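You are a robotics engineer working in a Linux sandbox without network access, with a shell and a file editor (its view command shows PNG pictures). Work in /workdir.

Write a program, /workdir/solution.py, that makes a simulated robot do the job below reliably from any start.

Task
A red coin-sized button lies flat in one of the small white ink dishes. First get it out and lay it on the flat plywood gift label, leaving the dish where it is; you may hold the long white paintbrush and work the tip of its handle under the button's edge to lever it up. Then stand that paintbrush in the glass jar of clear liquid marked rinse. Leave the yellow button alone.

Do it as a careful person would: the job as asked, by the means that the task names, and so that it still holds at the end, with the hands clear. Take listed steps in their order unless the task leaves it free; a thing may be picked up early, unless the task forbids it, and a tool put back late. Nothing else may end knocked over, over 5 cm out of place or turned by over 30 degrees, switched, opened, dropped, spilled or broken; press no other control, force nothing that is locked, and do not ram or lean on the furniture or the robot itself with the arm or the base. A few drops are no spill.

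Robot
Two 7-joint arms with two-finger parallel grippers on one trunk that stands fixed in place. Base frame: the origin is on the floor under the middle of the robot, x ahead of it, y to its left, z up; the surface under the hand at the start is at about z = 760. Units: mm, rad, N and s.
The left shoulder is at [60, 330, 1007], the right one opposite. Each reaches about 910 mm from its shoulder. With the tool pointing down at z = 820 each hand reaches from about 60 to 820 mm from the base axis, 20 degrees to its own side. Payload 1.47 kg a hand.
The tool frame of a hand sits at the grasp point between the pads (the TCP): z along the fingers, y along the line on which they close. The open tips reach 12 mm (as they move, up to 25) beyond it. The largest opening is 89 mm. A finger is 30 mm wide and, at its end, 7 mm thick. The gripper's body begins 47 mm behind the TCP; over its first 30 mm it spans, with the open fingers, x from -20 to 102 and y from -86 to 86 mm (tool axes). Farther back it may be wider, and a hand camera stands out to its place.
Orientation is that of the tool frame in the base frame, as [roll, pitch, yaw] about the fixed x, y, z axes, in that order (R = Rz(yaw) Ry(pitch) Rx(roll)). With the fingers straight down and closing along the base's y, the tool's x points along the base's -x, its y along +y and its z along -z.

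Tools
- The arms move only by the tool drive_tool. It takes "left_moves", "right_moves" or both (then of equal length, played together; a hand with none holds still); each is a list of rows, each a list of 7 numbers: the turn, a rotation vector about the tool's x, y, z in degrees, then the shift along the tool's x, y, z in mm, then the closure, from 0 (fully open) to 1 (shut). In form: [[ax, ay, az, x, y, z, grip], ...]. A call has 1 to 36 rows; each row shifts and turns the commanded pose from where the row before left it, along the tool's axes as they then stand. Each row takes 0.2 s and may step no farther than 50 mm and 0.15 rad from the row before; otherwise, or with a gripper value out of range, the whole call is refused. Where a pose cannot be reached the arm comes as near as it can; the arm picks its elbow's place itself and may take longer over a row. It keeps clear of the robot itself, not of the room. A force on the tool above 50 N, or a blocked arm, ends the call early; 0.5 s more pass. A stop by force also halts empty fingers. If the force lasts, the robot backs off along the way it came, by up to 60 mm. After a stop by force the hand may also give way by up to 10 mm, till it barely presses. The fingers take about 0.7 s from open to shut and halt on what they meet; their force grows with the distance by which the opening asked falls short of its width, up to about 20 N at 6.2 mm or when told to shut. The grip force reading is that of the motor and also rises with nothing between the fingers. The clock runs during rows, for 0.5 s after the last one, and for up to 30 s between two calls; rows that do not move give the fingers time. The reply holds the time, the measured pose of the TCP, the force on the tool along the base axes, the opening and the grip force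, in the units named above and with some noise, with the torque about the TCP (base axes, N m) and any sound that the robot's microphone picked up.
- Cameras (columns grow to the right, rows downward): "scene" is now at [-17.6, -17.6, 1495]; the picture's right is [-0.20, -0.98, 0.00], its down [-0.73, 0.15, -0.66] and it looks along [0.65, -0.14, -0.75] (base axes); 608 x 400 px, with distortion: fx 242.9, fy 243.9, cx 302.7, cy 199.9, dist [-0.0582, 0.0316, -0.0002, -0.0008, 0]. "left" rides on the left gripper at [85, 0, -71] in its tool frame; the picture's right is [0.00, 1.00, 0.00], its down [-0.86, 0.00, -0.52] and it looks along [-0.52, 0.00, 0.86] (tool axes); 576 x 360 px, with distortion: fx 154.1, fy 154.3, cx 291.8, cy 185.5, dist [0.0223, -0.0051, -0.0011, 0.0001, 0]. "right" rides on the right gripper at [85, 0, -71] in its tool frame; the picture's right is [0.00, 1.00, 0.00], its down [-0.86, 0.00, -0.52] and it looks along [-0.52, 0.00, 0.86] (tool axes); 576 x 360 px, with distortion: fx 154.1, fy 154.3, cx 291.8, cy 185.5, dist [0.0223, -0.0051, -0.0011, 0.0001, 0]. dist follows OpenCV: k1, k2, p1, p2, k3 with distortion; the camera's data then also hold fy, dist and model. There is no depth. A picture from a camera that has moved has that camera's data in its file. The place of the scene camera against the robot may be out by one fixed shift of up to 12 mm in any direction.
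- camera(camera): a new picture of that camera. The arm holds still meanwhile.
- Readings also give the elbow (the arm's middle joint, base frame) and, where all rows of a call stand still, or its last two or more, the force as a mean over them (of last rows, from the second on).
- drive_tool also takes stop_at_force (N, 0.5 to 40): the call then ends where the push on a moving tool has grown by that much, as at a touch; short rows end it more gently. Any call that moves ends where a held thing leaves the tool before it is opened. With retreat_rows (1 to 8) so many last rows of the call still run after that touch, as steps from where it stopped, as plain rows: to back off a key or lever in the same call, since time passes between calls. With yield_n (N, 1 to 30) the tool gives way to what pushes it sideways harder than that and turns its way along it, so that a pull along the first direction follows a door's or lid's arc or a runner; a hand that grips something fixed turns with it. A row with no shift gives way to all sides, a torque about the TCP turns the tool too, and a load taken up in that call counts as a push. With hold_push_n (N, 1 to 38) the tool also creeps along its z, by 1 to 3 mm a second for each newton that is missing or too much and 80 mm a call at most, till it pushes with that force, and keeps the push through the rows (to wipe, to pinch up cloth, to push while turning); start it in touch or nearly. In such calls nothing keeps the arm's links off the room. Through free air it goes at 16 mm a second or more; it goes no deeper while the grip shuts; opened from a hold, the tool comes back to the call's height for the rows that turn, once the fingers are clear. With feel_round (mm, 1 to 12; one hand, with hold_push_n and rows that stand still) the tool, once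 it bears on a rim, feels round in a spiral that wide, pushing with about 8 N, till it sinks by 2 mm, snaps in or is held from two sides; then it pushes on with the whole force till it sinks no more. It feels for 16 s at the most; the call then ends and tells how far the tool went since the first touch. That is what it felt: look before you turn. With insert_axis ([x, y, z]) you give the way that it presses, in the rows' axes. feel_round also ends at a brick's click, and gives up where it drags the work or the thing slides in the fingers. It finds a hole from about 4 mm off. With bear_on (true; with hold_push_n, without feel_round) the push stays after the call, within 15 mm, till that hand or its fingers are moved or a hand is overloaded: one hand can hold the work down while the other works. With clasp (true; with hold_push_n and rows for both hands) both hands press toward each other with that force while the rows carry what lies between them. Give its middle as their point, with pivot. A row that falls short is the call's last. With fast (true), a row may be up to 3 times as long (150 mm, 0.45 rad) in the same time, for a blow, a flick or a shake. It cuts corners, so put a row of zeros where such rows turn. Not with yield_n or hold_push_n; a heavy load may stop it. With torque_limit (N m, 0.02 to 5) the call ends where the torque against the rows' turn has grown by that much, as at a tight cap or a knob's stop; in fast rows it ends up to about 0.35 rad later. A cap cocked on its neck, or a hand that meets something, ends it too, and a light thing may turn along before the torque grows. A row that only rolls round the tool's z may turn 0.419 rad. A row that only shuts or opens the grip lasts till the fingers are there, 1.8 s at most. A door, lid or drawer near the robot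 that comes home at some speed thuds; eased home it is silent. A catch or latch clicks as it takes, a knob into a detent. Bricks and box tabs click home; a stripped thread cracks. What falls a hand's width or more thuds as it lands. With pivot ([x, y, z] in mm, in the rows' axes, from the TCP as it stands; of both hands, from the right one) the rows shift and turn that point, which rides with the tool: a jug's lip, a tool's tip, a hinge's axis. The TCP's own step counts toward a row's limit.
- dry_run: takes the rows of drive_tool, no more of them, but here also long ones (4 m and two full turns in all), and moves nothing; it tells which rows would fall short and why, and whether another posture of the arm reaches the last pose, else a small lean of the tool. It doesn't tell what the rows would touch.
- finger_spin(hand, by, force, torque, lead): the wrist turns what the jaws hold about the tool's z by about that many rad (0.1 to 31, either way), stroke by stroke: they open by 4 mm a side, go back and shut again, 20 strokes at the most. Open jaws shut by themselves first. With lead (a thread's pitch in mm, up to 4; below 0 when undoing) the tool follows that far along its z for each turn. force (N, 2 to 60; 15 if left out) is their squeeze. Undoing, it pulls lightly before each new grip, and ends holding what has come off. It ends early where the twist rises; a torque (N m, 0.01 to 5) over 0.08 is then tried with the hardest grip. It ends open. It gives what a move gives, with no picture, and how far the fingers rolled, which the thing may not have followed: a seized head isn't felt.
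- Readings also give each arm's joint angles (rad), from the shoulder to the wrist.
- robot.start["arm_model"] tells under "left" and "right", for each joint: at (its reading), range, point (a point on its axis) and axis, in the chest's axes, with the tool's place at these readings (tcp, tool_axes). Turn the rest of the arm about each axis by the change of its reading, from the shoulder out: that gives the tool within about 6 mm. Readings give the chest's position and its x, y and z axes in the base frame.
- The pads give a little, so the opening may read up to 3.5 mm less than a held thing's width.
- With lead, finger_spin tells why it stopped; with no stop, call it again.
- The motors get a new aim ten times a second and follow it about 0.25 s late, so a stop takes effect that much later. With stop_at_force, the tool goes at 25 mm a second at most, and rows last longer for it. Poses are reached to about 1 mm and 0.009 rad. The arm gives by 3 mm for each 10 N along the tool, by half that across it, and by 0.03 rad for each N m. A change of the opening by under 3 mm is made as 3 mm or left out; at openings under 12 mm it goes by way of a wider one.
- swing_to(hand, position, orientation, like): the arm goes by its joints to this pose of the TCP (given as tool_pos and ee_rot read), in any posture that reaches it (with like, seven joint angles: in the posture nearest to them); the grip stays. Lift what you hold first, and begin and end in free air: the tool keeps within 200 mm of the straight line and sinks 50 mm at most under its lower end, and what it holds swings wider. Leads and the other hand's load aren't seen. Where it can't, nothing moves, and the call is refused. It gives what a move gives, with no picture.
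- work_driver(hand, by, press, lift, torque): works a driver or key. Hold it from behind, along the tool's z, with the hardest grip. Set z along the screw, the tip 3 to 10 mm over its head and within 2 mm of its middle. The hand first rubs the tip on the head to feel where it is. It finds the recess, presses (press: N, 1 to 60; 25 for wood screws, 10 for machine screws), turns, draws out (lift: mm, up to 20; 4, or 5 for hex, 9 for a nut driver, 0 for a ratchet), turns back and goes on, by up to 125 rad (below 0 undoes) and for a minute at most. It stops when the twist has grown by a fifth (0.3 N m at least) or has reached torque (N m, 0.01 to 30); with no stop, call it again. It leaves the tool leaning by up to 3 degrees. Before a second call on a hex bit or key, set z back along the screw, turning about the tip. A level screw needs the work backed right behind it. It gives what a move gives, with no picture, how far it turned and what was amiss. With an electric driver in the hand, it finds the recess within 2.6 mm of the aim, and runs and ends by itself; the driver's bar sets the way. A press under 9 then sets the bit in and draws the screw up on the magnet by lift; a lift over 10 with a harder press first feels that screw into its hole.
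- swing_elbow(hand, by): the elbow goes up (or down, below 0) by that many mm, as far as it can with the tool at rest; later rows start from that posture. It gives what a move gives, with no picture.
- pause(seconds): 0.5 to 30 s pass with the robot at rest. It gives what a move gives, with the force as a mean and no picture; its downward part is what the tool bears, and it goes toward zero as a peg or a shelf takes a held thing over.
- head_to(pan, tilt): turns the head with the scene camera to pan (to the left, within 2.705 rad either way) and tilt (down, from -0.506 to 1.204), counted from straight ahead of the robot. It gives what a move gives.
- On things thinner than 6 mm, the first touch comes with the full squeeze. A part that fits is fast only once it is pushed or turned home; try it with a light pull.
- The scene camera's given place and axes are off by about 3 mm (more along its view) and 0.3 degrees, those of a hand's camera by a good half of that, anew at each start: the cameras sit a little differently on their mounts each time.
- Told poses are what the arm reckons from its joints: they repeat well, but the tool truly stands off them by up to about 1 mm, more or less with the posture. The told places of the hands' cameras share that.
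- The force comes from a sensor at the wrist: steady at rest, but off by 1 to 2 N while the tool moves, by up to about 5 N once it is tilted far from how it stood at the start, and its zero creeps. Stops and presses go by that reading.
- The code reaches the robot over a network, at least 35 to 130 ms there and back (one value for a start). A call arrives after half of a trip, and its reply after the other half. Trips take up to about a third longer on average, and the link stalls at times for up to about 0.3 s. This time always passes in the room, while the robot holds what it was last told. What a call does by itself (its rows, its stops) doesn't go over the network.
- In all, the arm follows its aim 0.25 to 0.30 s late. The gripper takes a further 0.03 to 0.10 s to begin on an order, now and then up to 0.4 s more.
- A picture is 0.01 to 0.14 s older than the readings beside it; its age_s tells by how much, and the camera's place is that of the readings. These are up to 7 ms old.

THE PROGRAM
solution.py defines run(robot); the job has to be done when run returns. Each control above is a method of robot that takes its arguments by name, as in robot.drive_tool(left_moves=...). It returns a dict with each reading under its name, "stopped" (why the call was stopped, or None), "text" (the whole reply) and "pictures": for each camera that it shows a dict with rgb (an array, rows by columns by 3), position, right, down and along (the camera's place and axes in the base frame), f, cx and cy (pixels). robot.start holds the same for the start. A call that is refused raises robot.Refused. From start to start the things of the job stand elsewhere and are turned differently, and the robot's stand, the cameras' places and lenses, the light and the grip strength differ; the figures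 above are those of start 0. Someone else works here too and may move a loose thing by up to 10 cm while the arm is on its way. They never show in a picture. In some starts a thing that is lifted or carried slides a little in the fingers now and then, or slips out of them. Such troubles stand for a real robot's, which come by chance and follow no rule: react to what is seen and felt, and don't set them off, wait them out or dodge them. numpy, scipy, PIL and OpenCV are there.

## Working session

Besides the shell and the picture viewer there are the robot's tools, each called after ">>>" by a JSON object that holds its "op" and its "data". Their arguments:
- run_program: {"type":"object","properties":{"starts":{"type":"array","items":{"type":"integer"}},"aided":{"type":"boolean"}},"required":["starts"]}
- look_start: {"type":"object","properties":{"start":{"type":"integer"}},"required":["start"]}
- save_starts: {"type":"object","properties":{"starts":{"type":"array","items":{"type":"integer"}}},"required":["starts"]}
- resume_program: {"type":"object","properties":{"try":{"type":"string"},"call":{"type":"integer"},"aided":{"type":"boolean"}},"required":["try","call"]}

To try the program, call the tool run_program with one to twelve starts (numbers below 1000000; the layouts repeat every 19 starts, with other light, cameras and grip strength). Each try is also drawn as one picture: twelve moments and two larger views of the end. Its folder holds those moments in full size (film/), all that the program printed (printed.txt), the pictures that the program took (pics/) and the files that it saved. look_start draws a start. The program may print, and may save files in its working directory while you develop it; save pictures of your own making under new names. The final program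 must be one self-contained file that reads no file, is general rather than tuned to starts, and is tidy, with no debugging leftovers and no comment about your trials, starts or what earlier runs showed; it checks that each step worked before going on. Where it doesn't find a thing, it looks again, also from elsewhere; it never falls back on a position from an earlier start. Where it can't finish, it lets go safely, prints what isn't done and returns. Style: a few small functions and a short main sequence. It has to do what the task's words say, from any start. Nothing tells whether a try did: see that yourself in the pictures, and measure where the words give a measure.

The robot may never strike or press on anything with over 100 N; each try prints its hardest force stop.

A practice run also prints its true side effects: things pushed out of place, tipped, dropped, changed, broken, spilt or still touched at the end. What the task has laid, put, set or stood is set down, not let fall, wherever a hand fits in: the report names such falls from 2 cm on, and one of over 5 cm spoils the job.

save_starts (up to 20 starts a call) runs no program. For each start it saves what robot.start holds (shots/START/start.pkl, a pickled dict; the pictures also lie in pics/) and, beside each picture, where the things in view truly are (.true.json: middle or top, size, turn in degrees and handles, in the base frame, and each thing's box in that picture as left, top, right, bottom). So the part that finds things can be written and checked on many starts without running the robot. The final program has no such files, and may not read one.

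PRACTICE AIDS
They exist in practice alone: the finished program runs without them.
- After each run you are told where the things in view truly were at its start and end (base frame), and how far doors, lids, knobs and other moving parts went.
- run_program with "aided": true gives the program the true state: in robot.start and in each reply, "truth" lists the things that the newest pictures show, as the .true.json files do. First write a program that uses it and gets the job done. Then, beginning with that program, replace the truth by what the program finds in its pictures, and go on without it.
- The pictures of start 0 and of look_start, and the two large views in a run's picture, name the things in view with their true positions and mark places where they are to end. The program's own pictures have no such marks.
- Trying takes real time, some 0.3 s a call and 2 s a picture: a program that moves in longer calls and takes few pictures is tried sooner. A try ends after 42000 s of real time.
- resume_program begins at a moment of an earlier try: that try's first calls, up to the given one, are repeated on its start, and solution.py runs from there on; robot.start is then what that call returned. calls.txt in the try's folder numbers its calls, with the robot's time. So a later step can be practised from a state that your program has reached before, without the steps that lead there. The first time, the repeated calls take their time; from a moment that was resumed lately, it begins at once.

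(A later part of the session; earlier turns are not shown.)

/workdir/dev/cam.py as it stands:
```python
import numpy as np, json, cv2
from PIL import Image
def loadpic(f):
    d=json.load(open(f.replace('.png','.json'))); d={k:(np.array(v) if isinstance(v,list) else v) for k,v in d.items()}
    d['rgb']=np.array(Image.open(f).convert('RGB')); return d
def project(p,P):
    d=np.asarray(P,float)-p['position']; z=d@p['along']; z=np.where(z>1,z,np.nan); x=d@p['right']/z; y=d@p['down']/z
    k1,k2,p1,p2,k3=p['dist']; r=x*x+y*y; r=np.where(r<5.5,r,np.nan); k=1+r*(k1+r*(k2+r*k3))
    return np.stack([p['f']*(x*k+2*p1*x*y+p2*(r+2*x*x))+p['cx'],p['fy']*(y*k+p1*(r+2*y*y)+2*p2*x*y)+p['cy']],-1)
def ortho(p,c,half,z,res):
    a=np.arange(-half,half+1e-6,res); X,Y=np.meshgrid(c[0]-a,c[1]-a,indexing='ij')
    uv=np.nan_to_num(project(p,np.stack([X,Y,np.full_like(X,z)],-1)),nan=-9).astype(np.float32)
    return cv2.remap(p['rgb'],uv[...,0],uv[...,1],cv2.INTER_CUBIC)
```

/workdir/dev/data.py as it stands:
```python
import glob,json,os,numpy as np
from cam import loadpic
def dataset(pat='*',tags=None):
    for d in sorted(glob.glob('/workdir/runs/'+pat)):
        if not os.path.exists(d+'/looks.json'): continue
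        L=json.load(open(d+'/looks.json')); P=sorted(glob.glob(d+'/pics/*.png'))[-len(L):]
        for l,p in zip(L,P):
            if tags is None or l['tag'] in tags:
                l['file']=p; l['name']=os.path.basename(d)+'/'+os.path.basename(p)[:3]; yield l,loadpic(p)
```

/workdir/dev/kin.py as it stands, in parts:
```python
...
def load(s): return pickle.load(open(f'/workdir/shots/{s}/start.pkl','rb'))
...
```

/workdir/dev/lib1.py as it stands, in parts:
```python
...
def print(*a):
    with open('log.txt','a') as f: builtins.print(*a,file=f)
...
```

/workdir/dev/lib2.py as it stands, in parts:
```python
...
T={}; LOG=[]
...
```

View /workdir/v.png

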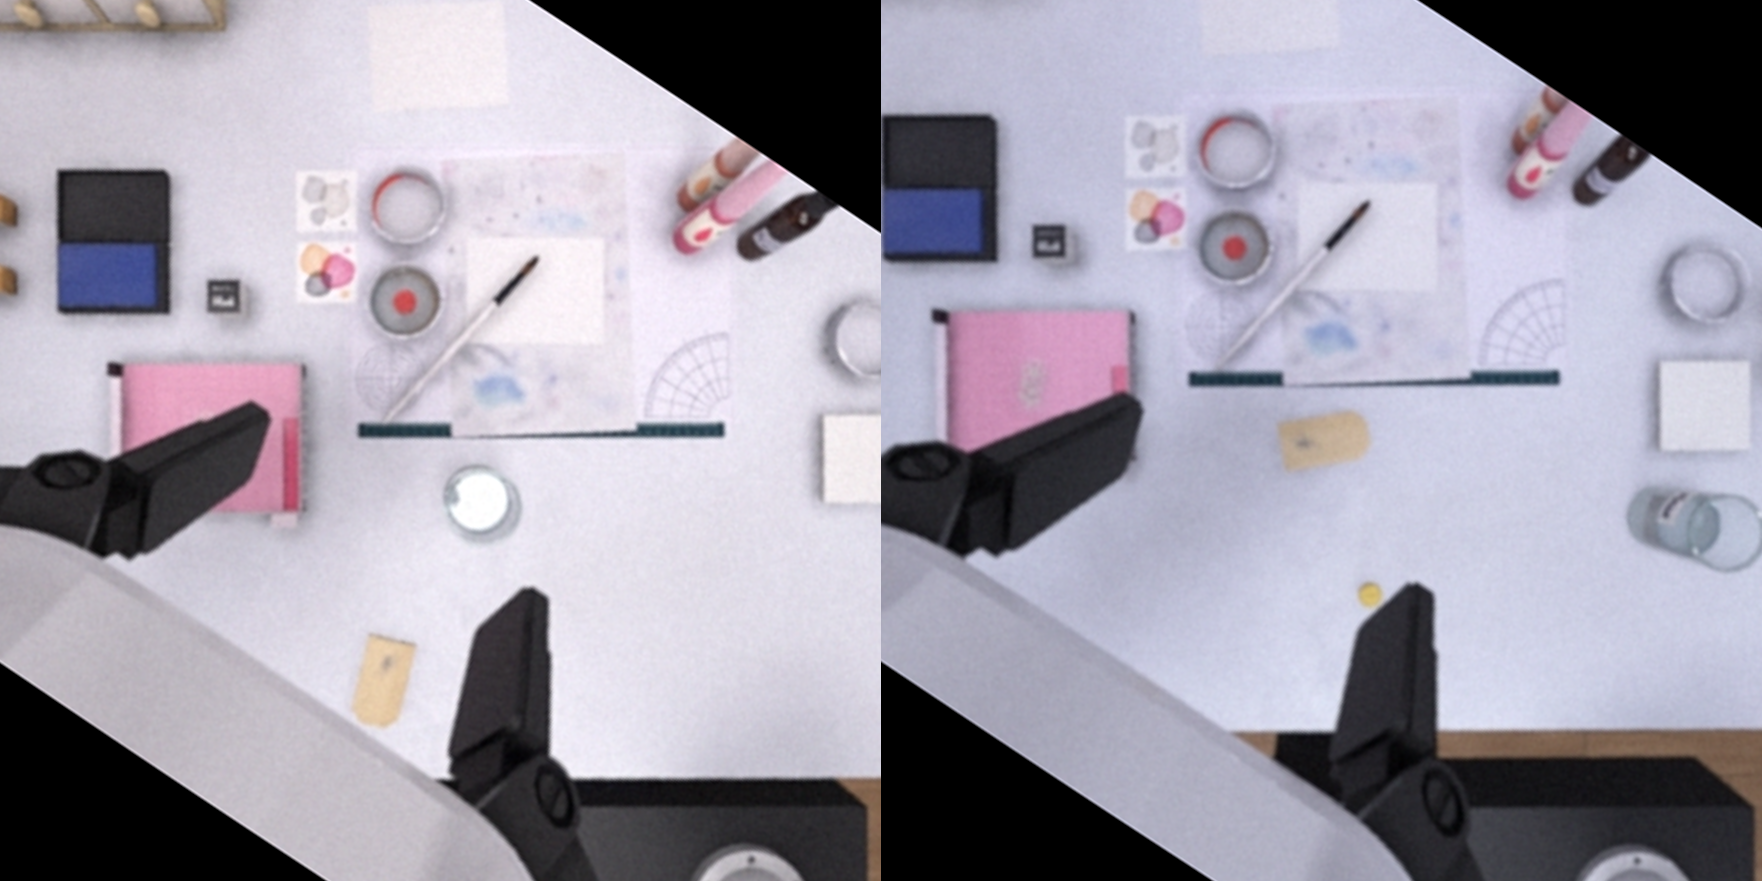

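```bash
cd /workdir/dev; cat > vis.py <<'E'
import cv2
import numpy as np
from collections import namedtuple
from scipy.spatial.transform import Rotation
DESK = 760.0
UP = np.array([0.0, 0.0, 1.0])

class View:
    """A picture, balanced on the white desk, that can be sampled at points of the base frame."""

    def __init__(self, picture):
        self.camera = picture
        rgb = picture["rgb"].astype(np.float32)
        pixels = rgb[:len(rgb) // 2].reshape(-1, 3)
        level = pixels.sum(axis=1)
        white = np.median(pixels[level >= np.percentile(level, 60)], axis=0)
        r, g, b = cv2.split(cv2.GaussianBlur(rgb, (0, 0), 0.6) / white)
        self.light = g
        self.red = (r - g - abs(g - b)) / (r + 0.1)
        self.tan = np.clip(1 - np.hypot(g / (r + 0.01) - 0.87, b / (r + 0.01) - 0.68) / 0.25, 0, 1)
        self.brown = r - b
        self.glass = np.clip(g - r, -0.04, 0.12)

    def sample(self, layer, points):
        """The layer's values at points [..., 3]; nan outside the picture."""
        c = self.camera
        x, y, z = ((points - c["position"]).reshape(-1, 3) @ np.c_[c["right"], c["down"], c["along"]]).T
        z = np.where(z > 0.4 * np.hypot(x, y), z, np.nan)
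        x, y = x / z, y / z
        k1, k2, p1, p2, k3 = c["dist"]
        rr = x * x + y * y
        k = 1 + rr * (k1 + rr * (k2 + rr * k3))
        u = c["cx"] + c["f"] * (x * k + 2 * p1 * x * y + p2 * (rr + 2 * x * x))
        v = c["cy"] + c["fy"] * (y * k + 2 * p2 * x * y + p1 * (rr + 2 * y * y))
        return map_coordinates(layer, np.nan_to_num([v, u], nan=-9), order=1, cval=np.nan).reshape(points.shape[:-1])
from scipy.ndimage import map_coordinates

def heading(degrees):
    a = np.radians(degrees)
    return np.stack([np.cos(a), np.sin(a), 0 * a], axis=-1)

def ring(radius, count=12):
    return radius * heading(np.arange(count) * 360 / count)

def placed(at, axis, shape):
    """Points of a shape (along the axis, level across it, up) for each pose: [pose, point, 3]."""
    across = np.cross(UP, axis)
    across /= np.linalg.norm(across, axis=-1, keepdims=True)
    return at[:, None] + np.asarray(shape, float) @ np.stack([axis, across, np.broadcast_to(UP, axis.shape)], axis=1)

def rank(values, share):
    """A quantile over the points of each pose; unseen points count as 0."""
    return np.sort(np.nan_to_num(values), axis=1)[:, round(share * (values.shape[1] - 1))]

def button_score(view, at, axis):
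    inside, outside = (view.sample(view.red, at[:, None] + ring(r)) for r in (8.5, 15.5))
    return (rank(inside, 0.1) - rank(outside, 0.9)) / 0.4

def label_score(view, at, axis):
    edge = np.array([(x, y, 0) for x in (-1, -0.7, -0.35, 0, 0.35, 0.7, 1) for y in ((-0.3, 0.3) if abs(x) == 1 else (-1, 1))])
    inside, outside = (view.sample(view.tan, placed(at, axis, edge * size)) for size in ((39, 19, 0), (52, 32, 0)))
    return rank(inside, 0.15) - rank(outside, 0.95)

def jar_score(view, at, axis):
    rim, beyond = (view.sample(view.glass, at[:, None] + ring(r, 24) + 65 * UP) for r in (31.3, 37))
    liquid, around = (view.sample(view.glass, at[:, None] + ring(r) + 25 * UP) for r in (26, 52))
    return np.minimum(rank(rim - beyond, 0.4) / 0.02, (rank(liquid, 0.2) - rank(around, 0.7)) / 0.03)

def brush_score(view, at, axis):
    """at is the middle of the ferrule, axis points to the bristles."""
    def along(layer, places, side=0):
        return view.sample(layer, placed(at, axis, [(x, side, 0) for x in places]))
    head = (-17, -8, 0, 8, 17, 27, 35)
    dark = rank(along(view.light, head), 1)
    handle = rank(along(view.light, (-24, -35, -50, -70)), 0)
    sides = np.minimum(rank(along(view.light, head, 9), 0.6), rank(along(view.light, head, -9), 0.6))
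    bristles = along(view.brown, (25, 29, 33)).mean(axis=1) - along(view.brown, (-12, 0, 12)).mean(axis=1)
    return np.minimum(np.minimum(handle, sides) - dark, 3 * np.nan_to_num(bristles)) / 0.4

def grid(*ranges):
    return np.stack(np.meshgrid(*ranges, indexing="ij"), axis=-1).reshape(-1, len(ranges))

def peak(poses, scores):
    """The best score and the middle of the poses that come near it."""
    weights = np.clip(scores - 0.75 * scores.max(), 0, None) + 1e-9
    return scores.max(), weights @ poses / weights.sum()

Thing = namedtuple("Thing", "name score height step turns layer floor")
BUTTON = Thing("red button", button_score, 9, 3, [0], 'red', 0.2)
LABEL = Thing("plywood label", label_score, 3, 6, range(0, 180, 12), 'tan',-1)
JAR = Thing("rinse jar", jar_score, 0, 3, [0], 'glass',-1)
BRUSH = Thing("white brush", brush_score, 8, 2.5, range(0, 360, 6), 'dark',0.5)

def detect(view, thing, centre, span):
    """(score, position, yaw) of the best match within span of centre."""
    def scores(poses):
        at = np.c_[poses[:, :2], np.full(len(poses), DESK + thing.height)]
        return thing.score(view, at, heading(poses[:, 2]))
    steps = np.arange(-span, span + 1, thing.step)
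    spots = grid(centre[0] + steps, centre[1] + steps, [DESK + thing.height])
    spots = spots[(spots[:, 0] > 170) & (spots[:, 0] < 900)]
    if thing is BRUSH:
        spots = spots[rank(view.sample(view.light, spots[:, None] + ring(11, 8)), 0.5) - view.sample(view.light, spots) > 0.2]
    if thing is LABEL:
        spots = spots[rank(view.sample(view.tan, spots[:, None] + ring(17, 8)), 0.3) > 0.3]
    if not len(spots): return 0, None, 0
    poses = np.concatenate([np.c_[spots[:, :2], np.full(len(spots), yaw)] for yaw in thing.turns])
    best = poses[scores(poses).argmax()]
    fine = np.linspace(-2, 2, 17)
    turn = [0] if len(thing.turns) == 1 else fine * thing.turns[1] / 2
    poses = best + grid(fine * thing.step, fine * thing.step, turn)
    score, pose = peak(poses, scores(poses))
    return score, np.array([*pose[:2], DESK + thing.height]), pose[2]
E
cat > ev.py <<'E'
import sys,time
from data import *; from vis import *
np.set_printoptions(precision=1,suppress=True,linewidth=200)
TH={'btn':BUTTON,'label':LABEL,'jar':JAR,'brush':BRUSH}
def true(l,n):
    p=np.array(l['truth'][n][0]); y=l['truth'][n][1]
    if n=='brush': y-=90; p=p+68.5*heading(y)
    return p,y
def ev(n,tags,span,pat='00[35]*',wide=False):
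    for tag in tags:
        out=[]; t=time.time()
        for l,p in dataset(pat,[tag]):
            g,y=true(l,n); s,at,yaw=detect(View(p),TH[n],(560,0) if wide else g+[7,5,0],span)
            e=(at-g)[:2] if at is not None else np.array([999,999.]); dy=(yaw-y+180)%360-180
            out.append(f'{s:.2f}({e[0]:.1f},{e[1]:.1f}'+(f',{dy:.1f}d' if n=='brush' else '')+')')
        print(n,tag,f'{(time.time()-t)/len(out):.1f}s',*out)
if __name__=='__main__':
    ev('btn',['btn_far','btn','btn_hover','label_done'],130)
    ev('label',['label','label_held','label_done'],130); ev('label',['label_hover'],130,'003*')
    ev('jar',['jar','jar_held'],130)
    ev('brush',['brush_far','brush','brush_hover'],130)
    for n in TH: ev(n,['wide'],600,'005*',True)
E
python3 ev.py
```

```text
btn btn_far 0.0s 1.11(0.3,1.5) 1.10(-1.1,-0.2) 1.09(1.1,1.6) 1.15(1.0,0.9) 1.13(1.4,1.2) 1.19(1.9,1.6) 1.08(-0.6,2.6) 1.12(0.9,0.8) 1.03(1.3,0.2) 0.98(1.6,0.5) 1.12(-0.5,0.1) 1.11(2.4,2.3)
btn btn 0.0s 1.15(-1.1,1.8) 1.18(2.6,2.4) 1.17(-0.0,1.7) 1.17(-1.9,0.1) 1.16(0.7,1.0) 1.18(1.6,0.7) 1.19(1.6,0.9) 1.21(1.8,0.6) 1.18(-1.4,2.1) 1.21(-0.2,0.6) 1.17(0.1,0.1) 1.10(0.3,-0.1) 1.18(-2.2,0.7) 1.22(2.1,1.7)
btn btn_hover 0.0s 1.09(0.7,0.9) 1.14(1.3,3.3) 0.96(1.6,1.4) 1.09(0.8,-0.8) 0.99(1.4,1.5) 1.04(1.2,1.0) 1.05(1.4,1.2) 1.03(1.5,1.1) 1.11(0.9,1.6) 1.11(1.9,0.1) 1.03(5.0,-1.1) 1.07(4.8,-1.2) 0.94(-0.0,-0.1) 1.11(1.9,1.7)
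btn label_done 0.0s 1.14(1.9,-0.1) 0.00(-123.0,-125.0) 1.11(0.6,1.7) 1.09(-0.8,0.6) 0.90(1.7,0.8) 1.03(-0.4,2.0) 1.12(-1.2,0.0) 1.13(2.8,1.6)
label label 0.0s 0.89(1.1,1.7) 0.88(4.8,0.8) 0.89(1.0,3.2) 0.90(-0.3,0.6) 0.93(1.3,-0.1) 0.93(2.8,0.4) 0.91(0.3,1.5) 0.91(1.4,1.0) 0.89(-1.0,-0.6) 0.91(3.9,1.8)
label label_held 0.0s 0.91(0.7,2.4) 0.90(-0.2,0.5) 0.94(1.5,-0.3) 0.90(0.2,1.7) 0.27(5.7,-0.6) 0.90(-1.4,-0.3) 0.89(4.1,2.0)
label label_done 0.0s 0.94(3.3,0.8) 0.83(4.8,2.4) 0.92(0.9,2.5) 0.91(-0.1,0.7) 0.93(0.9,-0.5) 0.92(0.3,1.6) 0.90(-1.4,-0.1) 0.92(3.8,2.0)
label label_hover 0.0s 0.95(2.5,1.2) 0.94(4.4,2.0)
jar jar 0.1s 1.30(-0.4,3.2) 1.53(3.6,0.4) 1.25(-0.8,1.1) 1.50(-2.0,0.7) 1.64(1.1,0.3) 1.32(0.0,-1.1) 1.14(-1.8,2.1) 1.65(-0.3,-0.3) 1.42(-2.0,-0.8) 1.39(1.5,-1.3)
jar jar_held 0.1s 1.39(-0.5,2.6) 1.20(1.9,-0.5) 1.53(-0.9,-0.1) 1.41(-2.4,1.1) 1.52(0.4,0.0) 1.40(-0.0,-1.9) 1.42(-1.9,1.9) 1.72(-0.7,0.5) 1.42(-2.3,-0.7) 1.38(1.7,-1.5)
brush brush_far 0.1s 1.47(2.5,0.6,0.5d) 1.47(0.4,-0.7,0.3d) 1.43(2.6,-0.4,0.1d) 1.44(3.6,-0.9,0.4d) 1.52(0.5,1.1,0.3d) 1.44(2.8,-0.9,0.6d) 1.42(0.7,-1.1,0.4d) 1.43(4.4,-0.3,0.9d)
brush brush 0.1s 0.17(-47.3,55.2,-171.4d) 0.15(-79.6,93.6,-8.4d) 1.28(1.0,1.4,0.5d) 1.33(-1.2,0.4,0.3d) 1.41(1.5,0.9,0.3d) 1.30(2.2,-0.0,0.5d) 1.42(-0.2,2.0,0.2d) 1.32(2.1,0.1,0.8d) 1.39(-1.1,-0.1,0.2d) 1.41(3.2,-0.3,0.8d)
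brush brush_hover 0.1s 1.26(-0.8,1.5,0.5d) 1.29(2.6,1.1,0.3d) 1.12(-0.8,-0.2,-0.0d) 1.11(-2.6,-1.0,-1.0d) 0.74(-0.2,-0.5,-0.0d) 0.95(-0.0,-1.4,-1.3d) 1.05(-1.7,0.8,-0.5d) 1.10(-0.0,-1.7,-0.3d) 1.06(-2.7,-0.8,-1.1d) 1.09(0.8,-2.0,-0.1d)
btn wide 0.2s 0.87(0.5,0.6) 0.87(-1.8,-2.7) 0.86(0.9,0.3) 0.91(2.0,1.2) 0.97(2.3,1.9) 0.90(2.9,1.3) 0.92(3.0,1.5) 0.86(-0.9,1.3) 0.92(2.0,-1.1) 0.91(2.3,-1.8) 0.90(2.3,-1.5) 0.91(2.3,-1.8) 0.87(-0.5,-1.0) 0.84(2.9,2.4)
label wide 0.0s 0.89(2.3,1.3) 0.70(2.5,-1.3) 0.85(1.6,0.9) 0.80(3.0,0.9) 0.00(3.0,5.0) 0.00(3.0,-1.0) 0.00(3.0,5.0) 0.73(3.8,0.2) 0.12(11.0,-6.0) 0.25(541.3,-355.4) 0.01(-102.0,-621.8) 0.00(539.0,498.0) 0.00(218.0,-684.0) 0.83(3.8,2.1)
jar wide 0.6s 0.25(1.5,-0.9) 0.95(2.1,-1.2) 0.27(5.5,12.3) 0.48(2.7,-4.5) 0.37(3.2,-4.1) 0.44(3.0,-4.1) 0.36(3.1,-4.5) 0.95(1.4,1.5) 0.27(437.3,419.5) 0.96(2.8,2.0) 1.09(2.5,1.8) 1.11(2.0,1.4) 1.00(-0.8,0.3) 0.22(190.8,340.4)
brush wide 0.6s 1.16(2.6,0.3,0.3d) 1.04(-0.2,-2.2,0.1d) 0.98(3.0,-0.9,0.1d) 1.37(4.6,-1.5,0.2d) 1.40(4.7,-0.3,0.3d) 1.39(5.2,-1.1,0.3d) 1.39(5.2,-1.0,0.6d) 0.93(0.8,1.1,0.2d) 1.22(3.6,-1.2,-2.0d) 1.19(3.6,-1.1,0.3d) 1.23(4.0,-1.6,0.1d) 1.33(4.4,-1.6,0.5d) 1.11(0.7,-1.2,-0.2d) 0.94(5.7,0.1,0.3d)
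```

```bash
cd /workdir; ls . dev runs | tr '\n' ' '; cd dev; python3 - <<'E'
import pickle,numpy as np,cv2
from cam import *
from scipy.spatial.transform import Rotation as Rot
ims=[]
for s,h in ((0,'left'),(1,'left'),(2,'right'),(9,'left')):
    st=pickle.load(open(f'../shots/{s}/start.pkl','rb')); p=st['pictures'][h]
    R=Rot.from_euler('xyz',st[h+'_ee_rot']).as_matrix(); t=np.array(st[h+'_tool_pos'])
    print(s,h,(R.T@(p['position']-t)).round(1),(R.T@p['along']).round(3),p['f'],p['cx'],p['cy'],st[h+'_gripper_width'])
    row=[]
    for sg in (-1,1):
        Z,Y=np.meshgrid(np.arange(22,-18,-.1),sg*48+np.arange(-20,20,.1),indexing='ij')
        uv=project(p,t+np.stack([15+0*Y,Y,Z],-1)@R.T).astype(np.float32)
        im=cv2.remap(p['rgb'],uv[...,0],uv[...,1],cv2.INTER_CUBIC); im=(255*(im/255.)**.55).astype(np.uint8)
        im[20::50,::8]=(255,0,255); im[::8,(20 if sg>0 else 30)::50]=(255,0,255); row.append(im)
    ims.append(np.vstack(row))
Image.fromarray(np.hstack(ims)).save('../v.png')
E
```

```text
.: NOTES.md dev pics runs shots solution.py start0 v.png  dev: aided1.py aided2.py base.py cam.py data.py ev.py kin.py lg.sh lib1.py lib2.py mont.py show.py tags.py vis.py  runs: 002_start0 003_start0 003_start1 004_start1 005_start11 005_start13 005_start15 005_start16 005_start2 005_start4 005_start5 005_start8 006_start16 007_start4 0 left [ 84.8  -0.  -70.8] [-0.517  0.001  0.856] 154.1 291.8 185.5 88.8
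1 left [ 85.1  -0.5 -70.9] [-0.519  0.001  0.855] 154.1 291.8 185.5 88.8
2 right [ 86.1  -0.5 -70.2] [-0.516 -0.001  0.857] 154.1 291.8 185.5 88.9
9 left [ 84.8  -0.3 -71.1] [-0.519  0.     0.855] 154.1 291.8 185.5 88.7
```

View /workdir/v.png

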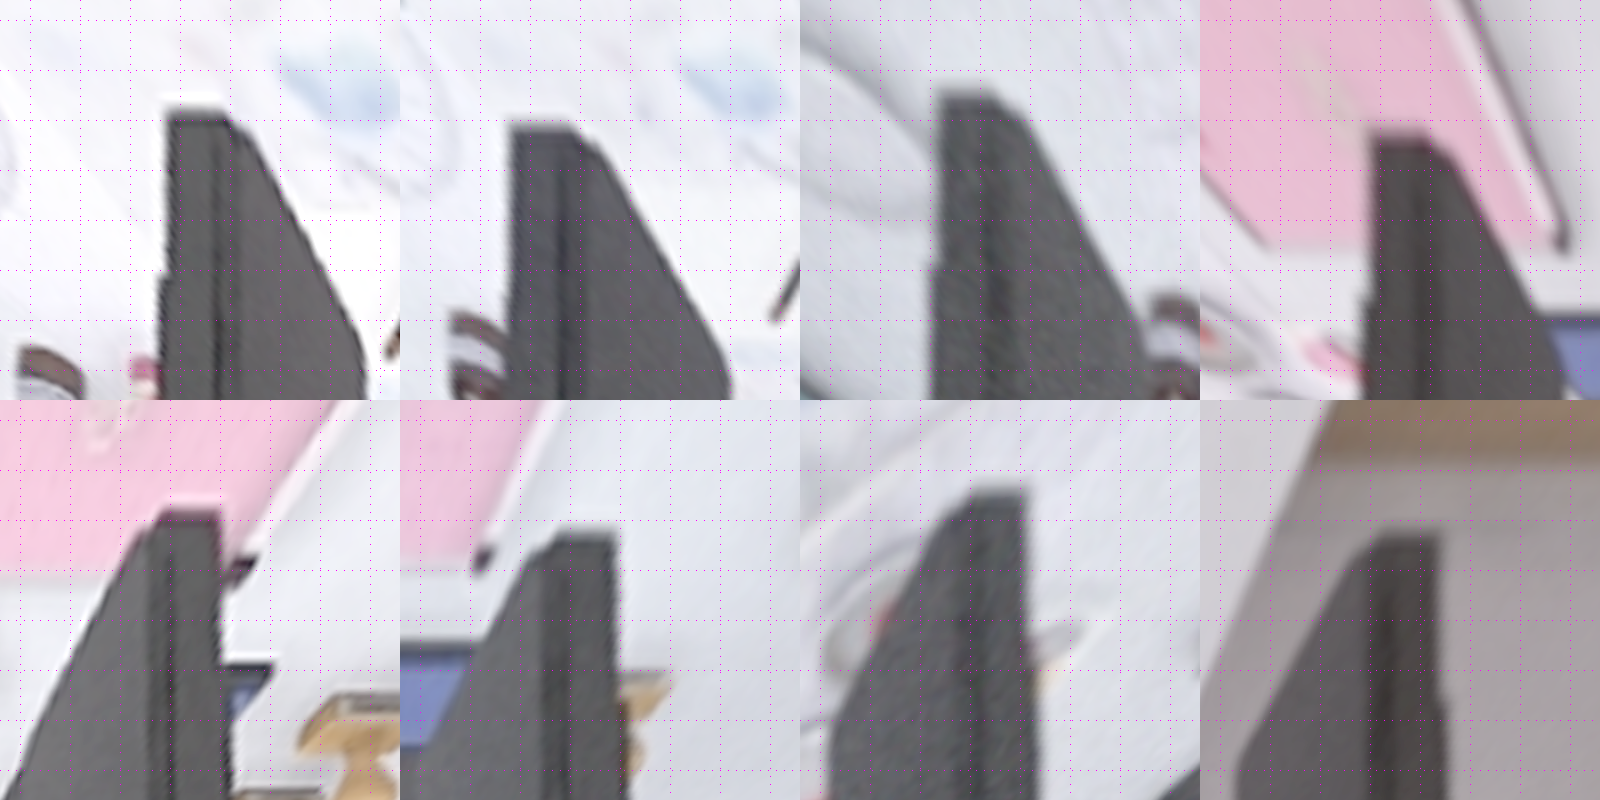

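```bash
cd /workdir && ls && ls dev runs | head -80 && cat dev/aided2.py
```

```text
dev
pics
runs
shots
solution.py
start0
v.png
dev:
aided1.py
aided2.py
base.py
cam.py
data.py
ev.py
kin.py
lg.sh
lib1.py
lib2.py
mont.py
show.py
tags.py
vis.py

runs:
002_start0
003_start0
003_start1
004_start1
005_start11
005_start13
005_start15
005_start16
005_start2
005_start4
005_start5
005_start8
006_start16
007_start4
import numpy as np, json
from scipy.spatial.transform import Rotation as Rot
def log(*a):
    with open('log.txt','a') as f: print(*a,file=f)
DESK=760.; TIP=25.; UP=np.array([0,0,1.])
def rot(rpy): return Rot.from_euler('xyz',rpy,degrees=True).as_matrix()
def wrap(a): return (a+180)%360-180
def heading(a): return np.array([np.cos(np.radians(a)),np.sin(np.radians(a)),0])
NAMES={'red two-hole button':'btn','white filbert brush':'brush','plywood gift label':'label','rinse jar':'jar','dish of thinned peach ink':'dish','yellow two-hole button':'yel'}
T={}; LOG=[]
def note(rep,tag=''):
    ch=[]
    for o in rep.get('truth',[]):
        n=NAMES.get(o['name'])
        if n:
            v=(o['centre'],o['yaw'],o['tilt'])
            if T.get(n)!=v: ch.append(f'{n}{v}')
            T[n]=v
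    if ch: log('      T',tag,*ch)
def snap(arm,cam,tag):
    r=arm.robot.camera(camera=cam); note(r,tag)
    LOG.append(dict(cam=cam,tag=tag,truth=dict(T),seen=[NAMES.get(o['name']) for o in r['truth']],pos=arm.pos.tolist(),R=arm.R.tolist(),w=arm.read('gripper_width'))); json.dump(LOG,open('looks.json','w'))
    return r['pictures'][cam]
class Arm:
    def __init__(s,robot,side):
        s.robot,s.side,s.reply,s.opening=robot,side,robot.start,89.
        s.sign=1 if side=='left' else -1
        s.shoulder=np.array([60.,330*s.sign,1007])
    def read(s,k): return s.reply[f'{s.side}_{k}']
    @property
    def pos(s): return np.array(s.read('tool_pos'))
    @property
    def R(s): return rot(np.degrees(s.read('ee_rot')))
    def bearing(s,p): return np.degrees(np.arctan2(p[1]-s.shoulder[1],p[0]-s.shoulder[0]))
    def stretch(s,p,R):
        v=p-247*R[:,2]-s.shoulder; a=v@R[:,2]
        return np.hypot(a,np.sqrt(v@v-a*a)-76)
    def angles(s,p,R,twist=0):
        r,pt,y=Rot.from_matrix(R).as_euler('xyz',degrees=True); mid=s.bearing(p)+twist
        return np.array([r%360,pt,mid+wrap(y-mid)])
    def rows(s,p,R,step=40):
        p0,a0=s.pos,s.angles(s.pos,s.R,s.sign*np.degrees(s.read('joint angles')[6])); rows=[]
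        a=s.angles(p,R); n=int(max(1,np.ceil(np.linalg.norm(p-p0)/step),np.ceil(np.abs(a-a0).sum()/8)))
        P,A=p0,s.R
        for t in np.arange(1,n+1)/n:
            Q,B=p0+t*(p-p0),rot(a0+t*(a-a0))
            if t<1: Q=Q-max(0,s.stretch(Q,B)-644)*heading(s.bearing(Q))
            rows.append([*Rot.from_matrix(A.T@B).as_rotvec(degrees=True),*(A.T@(Q-P)),1-s.opening/89]); P,A=Q,B
        return np.array(rows).tolist()
    def drive(s,rows,**kw):
        s.reply=s.robot.drive_tool(**{s.side+'_moves':rows},**kw)
        extra=[l for l in s.reply['text'].split('\n') if 'sound' in l or 'hear' in l]
        if extra: log('   SOUND',extra)
    def move(s,p,R=None,step=40,**kw):
        R=s.R if R is None else R; p=np.array(p,float)
        rows=s.rows(p,R,step)
        for i in range(0,len(rows),36):
            s.drive(rows[i:i+36],**kw)
            if s.reply['stopped']: break
        log(f"{s.reply['time_s']} {s.side} {p.round(1)} {s.angles(p,R).round()} err {np.linalg.norm(s.pos-p):.1f} {np.degrees(Rot.from_matrix(R.T@s.R).magnitude()):.1f} z {s.pos[2]} w {s.read('gripper_width')} F {s.read('ft_force')} q {np.round(s.read('joint angles'),1)} {(s.reply['stopped'] or '')[:70]}")
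        note(s.reply)
    def grip(s,opening):
        s.opening=opening; s.drive([[0,0,0,0,0,0,1-opening/89]])
        log('grip',s.read('gripper_width'),s.read('finger_force'),s.read('ft_force')); note(s.reply)
    def squeeze(s):
        while s.opening>0 and s.read('gripper_width')<s.opening+2.5: s.grip(max(0,s.opening-3.2))
        s.grip(0)
    def touch(s,depth,clear):
        s.move(s.pos-depth*UP,step=.6,stop_at_force=1.5)
        z=s.pos[2]
        for _ in range(3):
            d=z+clear-s.pos[2]
            if d<.25: break
            s.drive([[0,0,0,*(s.R.T@UP*d),1-s.opening/89]]); log('  back',round(s.pos[2]-z,2))
    def pose(s,p,yaw=None,at=(0,0,TIP),lean=0,limit=643):
        yaw=s.bearing(p) if yaw is None else yaw
        axis=heading(s.bearing(p)-90)
        for l in np.arange(lean,60,.5):
            R=Rot.from_rotvec(axis*l,degrees=True).as_matrix()@rot([180,0,yaw])
            if s.stretch(p-R@at,R)<limit: break
        return p-R@at,R
    def look(s,p,h,tag,lean=0,yaw=None):
        s.move(*s.pose(np.array([p[0],p[1],DESK+h]),yaw,(85,0,-71),lean,630)); return snap(s,s.side,tag)
def P(n): return np.array(T[n][0])
def fix(L,n,h,tag,off=0,lean=0):
    for _ in range(3):
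        p=P(n); L.look(p+off*heading(L.bearing(p)+90),h,tag,lean)
        if np.linalg.norm(p-P(n))<3: break
    return P(n)
def button(L):
    L.grip(31); fix(L,'btn',230,'btn_far',lean=15)
    b=fix(L,'btn',140,'btn')
    R=L.pose(b+12*UP)[1]; lean=np.degrees(np.arccos(-R[2,2])); at=(-min(7,lean*1.5),0,TIP)
    p,R=L.pose(b+12*UP,at=at)
    L.move(p+8*UP,R); snap(L,'left','btn_hover')
    if np.linalg.norm(b-P('btn'))>3: return False
    L.move(p-7*UP,R,step=2); L.touch(14,.9); L.squeeze()
    pitch=L.angles(L.pos,R)[1]; hold=L.R.T@(b-L.pos)
    L.move(L.pos+14*UP,step=3)
    if L.read('gripper_width')<15: L.move(*L.pose(b+90*UP)); return False
    L.move(*L.pose(b+90*UP,lean=-pitch)); snap(L,'left','btn_up')
    g=fix(L,'label',190,'label_held')
    if L.read('gripper_width')<15: return False
    R=rot([180,pitch,L.bearing(g)]); L.move(g+90*UP-R@hold,R); L.move(g+14*UP-R@hold,R); snap(L,'left','label_hover')
    if L.read('gripper_width')<15: L.move(L.pos+80*UP); return False
    L.touch(16,.6); L.grip(27); L.grip(31); L.move(L.pos+20*UP,step=5);L.move(L.pos+70*UP)
    L.look(g,190,'label_done')
    return np.linalg.norm(P('btn')-P('label'))<20
def brush(L):
    L.grip(27); fix(L,'brush',230,'brush_far',lean=20)
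    c=P('brush'); yaw=T['brush'][1]-90; g=c+8*heading(yaw)
    L.move(*L.pose(g+95*UP,yaw)); snap(L,'left','brush')
    if np.linalg.norm(c-P('brush'))>3: return False
    p,R=L.pose(g+25*UP,yaw); L.move(p,R); snap(L,'left','brush_hover')
    if np.linalg.norm(c-P('brush'))>3: return False
    L.move(p-20*UP,R,step=5); L.touch(16,1); L.squeeze()
    tip=L.R.T@(c+114*heading(yaw)-L.pos); Rin=L.R.T@rot([180,0,yaw])
    L.move(L.pos+14*UP,step=4); L.move(*L.pose(g+120*UP,yaw)); snap(L,'left','brush_up')
    if L.read('gripper_width')<4: return False
    j=fix(L,'jar',220,'jar_held',off=70); j[2]=DESK
    if L.read('gripper_width')<4: return False
    opts=[]
    for roll in (0,20,-20,40,-40,60,-60):
        for rel in range(-140,141,20):
            az=L.bearing(j)+rel; R=rot([180+roll,54,az])@Rin.T
            lo=j+22*heading(az)+9*UP-R@tip; hi=j+5*heading(az)+90*UP-R@tip
            st=max(L.stretch(lo,R),L.stretch(hi,R))
            opts.append((abs(roll)+abs(abs(rel)-90)*.2+5*max(0,st-620),roll,rel,st,lo,hi,R))
    opts.sort(key=lambda o:o[0])
    for _,roll,rel,st,lo,hi,R in opts[:8]:
        rows=L.rows(hi,R); d=L.robot.dry_run(left_moves=rows[:36]); log(roll,rel,round(st),len(rows),d['text'])
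        if 'short' not in d['text']: break
    L.move(hi,R); snap(L,'left','jar_above')
    if L.read('gripper_width')<4: return False
    L.move(lo,R,step=8,stop_at_force=3); L.touch(8,0); snap(L,'left','jar_in')
    L.grip(13);L.grip(30)
    L.move(L.pos-70*R[:,2]); snap(L,'left','jar_back')
    L.move(L.pos+80*UP)
    L.look(j,330,'end')
    return True
def run(robot):
    note(robot.start,'start')
    L,Rr=Arm(robot,'left'),Arm(robot,'right')
    Rr.move([200,-600,1080],rot([180,0,90]))
    L.look([560,0],380,'wide',lean=30)
    fix(L,'label',190,'label'); fix(L,'jar',220,'jar',off=70)
    for _ in range(3):
        if button(L): break
        log('RETRY button'); L.move(*L.pose(np.array([*L.pos[:2],900]))); L.look([560,0],380,'wide',lean=30)
    for _ in range(3):
        if brush(L): break
        log('RETRY brush'); L.move(*L.pose(np.array([*L.pos[:2],900]))); L.look([560,0],380,'wide',lean=30)
```

```bash
cd /workdir && cat dev/vis.py && cat dev/ev.py dev/data.py dev/cam.py
```

```text
import cv2
import numpy as np
from collections import namedtuple
from scipy.spatial.transform import Rotation
DESK = 760.0
UP = np.array([0.0, 0.0, 1.0])

class View:
    """A picture, balanced on the white desk, that can be sampled at points of the base frame."""

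    def __init__(self, picture):
        self.camera = picture
        rgb = picture["rgb"].astype(np.float32)
        pixels = rgb[:len(rgb) // 2].reshape(-1, 3)
        level = pixels.sum(axis=1)
        white = np.median(pixels[level >= np.percentile(level, 60)], axis=0)
        r, g, b = cv2.split(cv2.GaussianBlur(rgb, (0, 0), 0.6) / white)
        self.light = g
        self.red = (r - g - abs(g - b)) / (r + 0.1)
        self.tan = np.clip(1 - np.hypot(g / (r + 0.01) - 0.87, b / (r + 0.01) - 0.68) / 0.25, 0, 1)
        self.brown = r - b
        self.glass = np.clip(g - r, -0.04, 0.12)

    def sample(self, layer, points):
        """The layer's values at points [..., 3]; nan outside the picture."""
        c = self.camera
        x, y, z = ((points - c["position"]).reshape(-1, 3) @ np.c_[c["right"], c["down"], c["along"]]).T
        z = np.where(z > 0.4 * np.hypot(x, y), z, np.nan)
        x, y = x / z, y / z
        k1, k2, p1, p2, k3 = c["dist"]
        rr = x * x + y * y
        k = 1 + rr * (k1 + rr * (k2 + rr * k3))
        u = c["cx"] + c["f"] * (x * k + 2 * p1 * x * y + p2 * (rr + 2 * x * x))
        v = c["cy"] + c["fy"] * (y * k + 2 * p2 * x * y + p1 * (rr + 2 * y * y))
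        return map_coordinates(layer, np.nan_to_num([v, u], nan=-9), order=1, cval=np.nan).reshape(points.shape[:-1])
from scipy.ndimage import map_coordinates

def heading(degrees):
    a = np.radians(degrees)
    return np.stack([np.cos(a), np.sin(a), 0 * a], axis=-1)

def ring(radius, count=12):
    return radius * heading(np.arange(count) * 360 / count)

def placed(at, axis, shape):
    """Points of a shape (along the axis, level across it, up) for each pose: [pose, point, 3]."""
    across = np.cross(UP, axis)
    across /= np.linalg.norm(across, axis=-1, keepdims=True)
    return at[:, None] + np.asarray(shape, float) @ np.stack([axis, across, np.broadcast_to(UP, axis.shape)], axis=1)

def rank(values, share):
    """A quantile over the points of each pose; unseen points count as 0."""
    return np.sort(np.nan_to_num(values), axis=1)[:, round(share * (values.shape[1] - 1))]

def button_score(view, at, axis):
    inside, outside = (view.sample(view.red, at[:, None] + ring(r)) for r in (8.5, 15.5))
    return (rank(inside, 0.1) - rank(outside, 0.9)) / 0.4

def label_score(view, at, axis):
    edge = np.array([(x, y, 0) for x in (-1, -0.7, -0.35, 0, 0.35, 0.7, 1) for y in ((-0.3, 0.3) if abs(x) == 1 else (-1, 1))])
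    inside, outside = (view.sample(view.tan, placed(at, axis, edge * size)) for size in ((39, 19, 0), (52, 32, 0)))
    return rank(inside, 0.15) - rank(outside, 0.95)

def jar_score(view, at, axis):
    rim, beyond = (view.sample(view.glass, at[:, None] + ring(r, 24) + 65 * UP) for r in (31.3, 37))
    liquid, around = (view.sample(view.glass, at[:, None] + ring(r) + 25 * UP) for r in (26, 52))
    return np.minimum(rank(rim - beyond, 0.4) / 0.02, (rank(liquid, 0.2) - rank(around, 0.7)) / 0.03)

def brush_score(view, at, axis):
    """at is the middle of the ferrule, axis points to the bristles."""
    def along(layer, places, side=0):
        return view.sample(layer, placed(at, axis, [(x, side, 0) for x in places]))
    head = (-17, -8, 0, 8, 17, 27, 35)
    dark = rank(along(view.light, head), 1)
    handle = rank(along(view.light, (-24, -35, -50, -70)), 0)
    sides = np.minimum(rank(along(view.light, head, 9), 0.6), rank(along(view.light, head, -9), 0.6))
    bristles = along(view.brown, (25, 29, 33)).mean(axis=1) - along(view.brown, (-12, 0, 12)).mean(axis=1)
    return np.minimum(np.minimum(handle, sides) - dark, 3 * np.nan_to_num(bristles)) / 0.4

def grid(*ranges):
    return np.stack(np.meshgrid(*ranges, indexing="ij"), axis=-1).reshape(-1, len(ranges))

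def peak(poses, scores):
    """The best score and the middle of the poses that come near it."""
    weights = np.clip(scores - 0.75 * scores.max(), 0, None) + 1e-9
    return scores.max(), weights @ poses / weights.sum()

Thing = namedtuple("Thing", "name score height step turns layer floor")
BUTTON = Thing("red button", button_score, 9, 3, [0], 'red', 0.2)
LABEL = Thing("plywood label", label_score, 3, 6, range(0, 180, 12), 'tan',-1)
JAR = Thing("rinse jar", jar_score, 0, 3, [0], 'glass',-1)
BRUSH = Thing("white brush", brush_score, 8, 2.5, range(0, 360, 6), 'dark',0.5)

def detect(view, thing, centre, span):
    """(score, position, yaw) of the best match within span of centre."""
    def scores(poses):
        at = np.c_[poses[:, :2], np.full(len(poses), DESK + thing.height)]
        return thing.score(view, at, heading(poses[:, 2]))
    steps = np.arange(-span, span + 1, thing.step)
    spots = grid(centre[0] + steps, centre[1] + steps, [DESK + thing.height])
    spots = spots[(spots[:, 0] > 170) & (spots[:, 0] < 900)]
    if thing is BRUSH:
        spots = spots[rank(view.sample(view.light, spots[:, None] + ring(11, 8)), 0.5) - view.sample(view.light, spots) > 0.2]
    if thing is LABEL:
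        spots = spots[rank(view.sample(view.tan, spots[:, None] + ring(17, 8)), 0.3) > 0.3]
    if not len(spots): return 0, None, 0
    poses = np.concatenate([np.c_[spots[:, :2], np.full(len(spots), yaw)] for yaw in thing.turns])
    best = poses[scores(poses).argmax()]
    fine = np.linspace(-2, 2, 17)
    turn = [0] if len(thing.turns) == 1 else fine * thing.turns[1] / 2
    poses = best + grid(fine * thing.step, fine * thing.step, turn)
    score, pose = peak(poses, scores(poses))
    return score, np.array([*pose[:2], DESK + thing.height]), pose[2]
import sys,time
from data import *; from vis import *
np.set_printoptions(precision=1,suppress=True,linewidth=200)
TH={'btn':BUTTON,'label':LABEL,'jar':JAR,'brush':BRUSH}
def true(l,n):
    p=np.array(l['truth'][n][0]); y=l['truth'][n][1]
    if n=='brush': y-=90; p=p+68.5*heading(y)
    return p,y
def ev(n,tags,span,pat='00[35]*',wide=False):
    for tag in tags:
        out=[]; t=time.time()
        for l,p in dataset(pat,[tag]):
            g,y=true(l,n); s,at,yaw=detect(View(p),TH[n],(560,0) if wide else g+[7,5,0],span)
            e=(at-g)[:2] if at is not None else np.array([999,999.]); dy=(yaw-y+180)%360-180
            out.append(f'{s:.2f}({e[0]:.1f},{e[1]:.1f}'+(f',{dy:.1f}d' if n=='brush' else '')+')')
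        print(n,tag,f'{(time.time()-t)/len(out):.1f}s',*out)
if __name__=='__main__':
    ev('btn',['btn_far','btn','btn_hover','label_done'],130)
    ev('label',['label','label_held','label_done'],130); ev('label',['label_hover'],130,'003*')
    ev('jar',['jar','jar_held'],130)
    ev('brush',['brush_far','brush','brush_hover'],130)
    for n in TH: ev(n,['wide'],600,'005*',True)
import glob,json,os,numpy as np
from cam import loadpic
def dataset(pat='*',tags=None):
    for d in sorted(glob.glob('/workdir/runs/'+pat)):
        if not os.path.exists(d+'/looks.json'): continue
        L=json.load(open(d+'/looks.json')); P=sorted(glob.glob(d+'/pics/*.png'))[-len(L):]
        for l,p in zip(L,P):
            if tags is None or l['tag'] in tags:
                l['file']=p; l['name']=os.path.basename(d)+'/'+os.path.basename(p)[:3]; yield l,loadpic(p)
import numpy as np, json, cv2
from PIL import Image
def loadpic(f):
    d=json.load(open(f.replace('.png','.json'))); d={k:(np.array(v) if isinstance(v,list) else v) for k,v in d.items()}
    d['rgb']=np.array(Image.open(f).convert('RGB')); return d
def project(p,P):
    d=np.asarray(P,float)-p['position']; z=d@p['along']; z=np.where(z>1,z,np.nan); x=d@p['right']/z; y=d@p['down']/z
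    k1,k2,p1,p2,k3=p['dist']; r=x*x+y*y; r=np.where(r<5.5,r,np.nan); k=1+r*(k1+r*(k2+r*k3))
    return np.stack([p['f']*(x*k+2*p1*x*y+p2*(r+2*x*x))+p['cx'],p['fy']*(y*k+p1*(r+2*y*y)+2*p2*x*y)+p['cy']],-1)
def ortho(p,c,half,z,res):
    a=np.arange(-half,half+1e-6,res); X,Y=np.meshgrid(c[0]-a,c[1]-a,indexing='ij')
    uv=np.nan_to_num(project(p,np.stack([X,Y,np.full_like(X,z)],-1)),nan=-9).astype(np.float32)
    return cv2.remap(p['rgb'],uv[...,0],uv[...,1],cv2.INTER_CUBIC)
```

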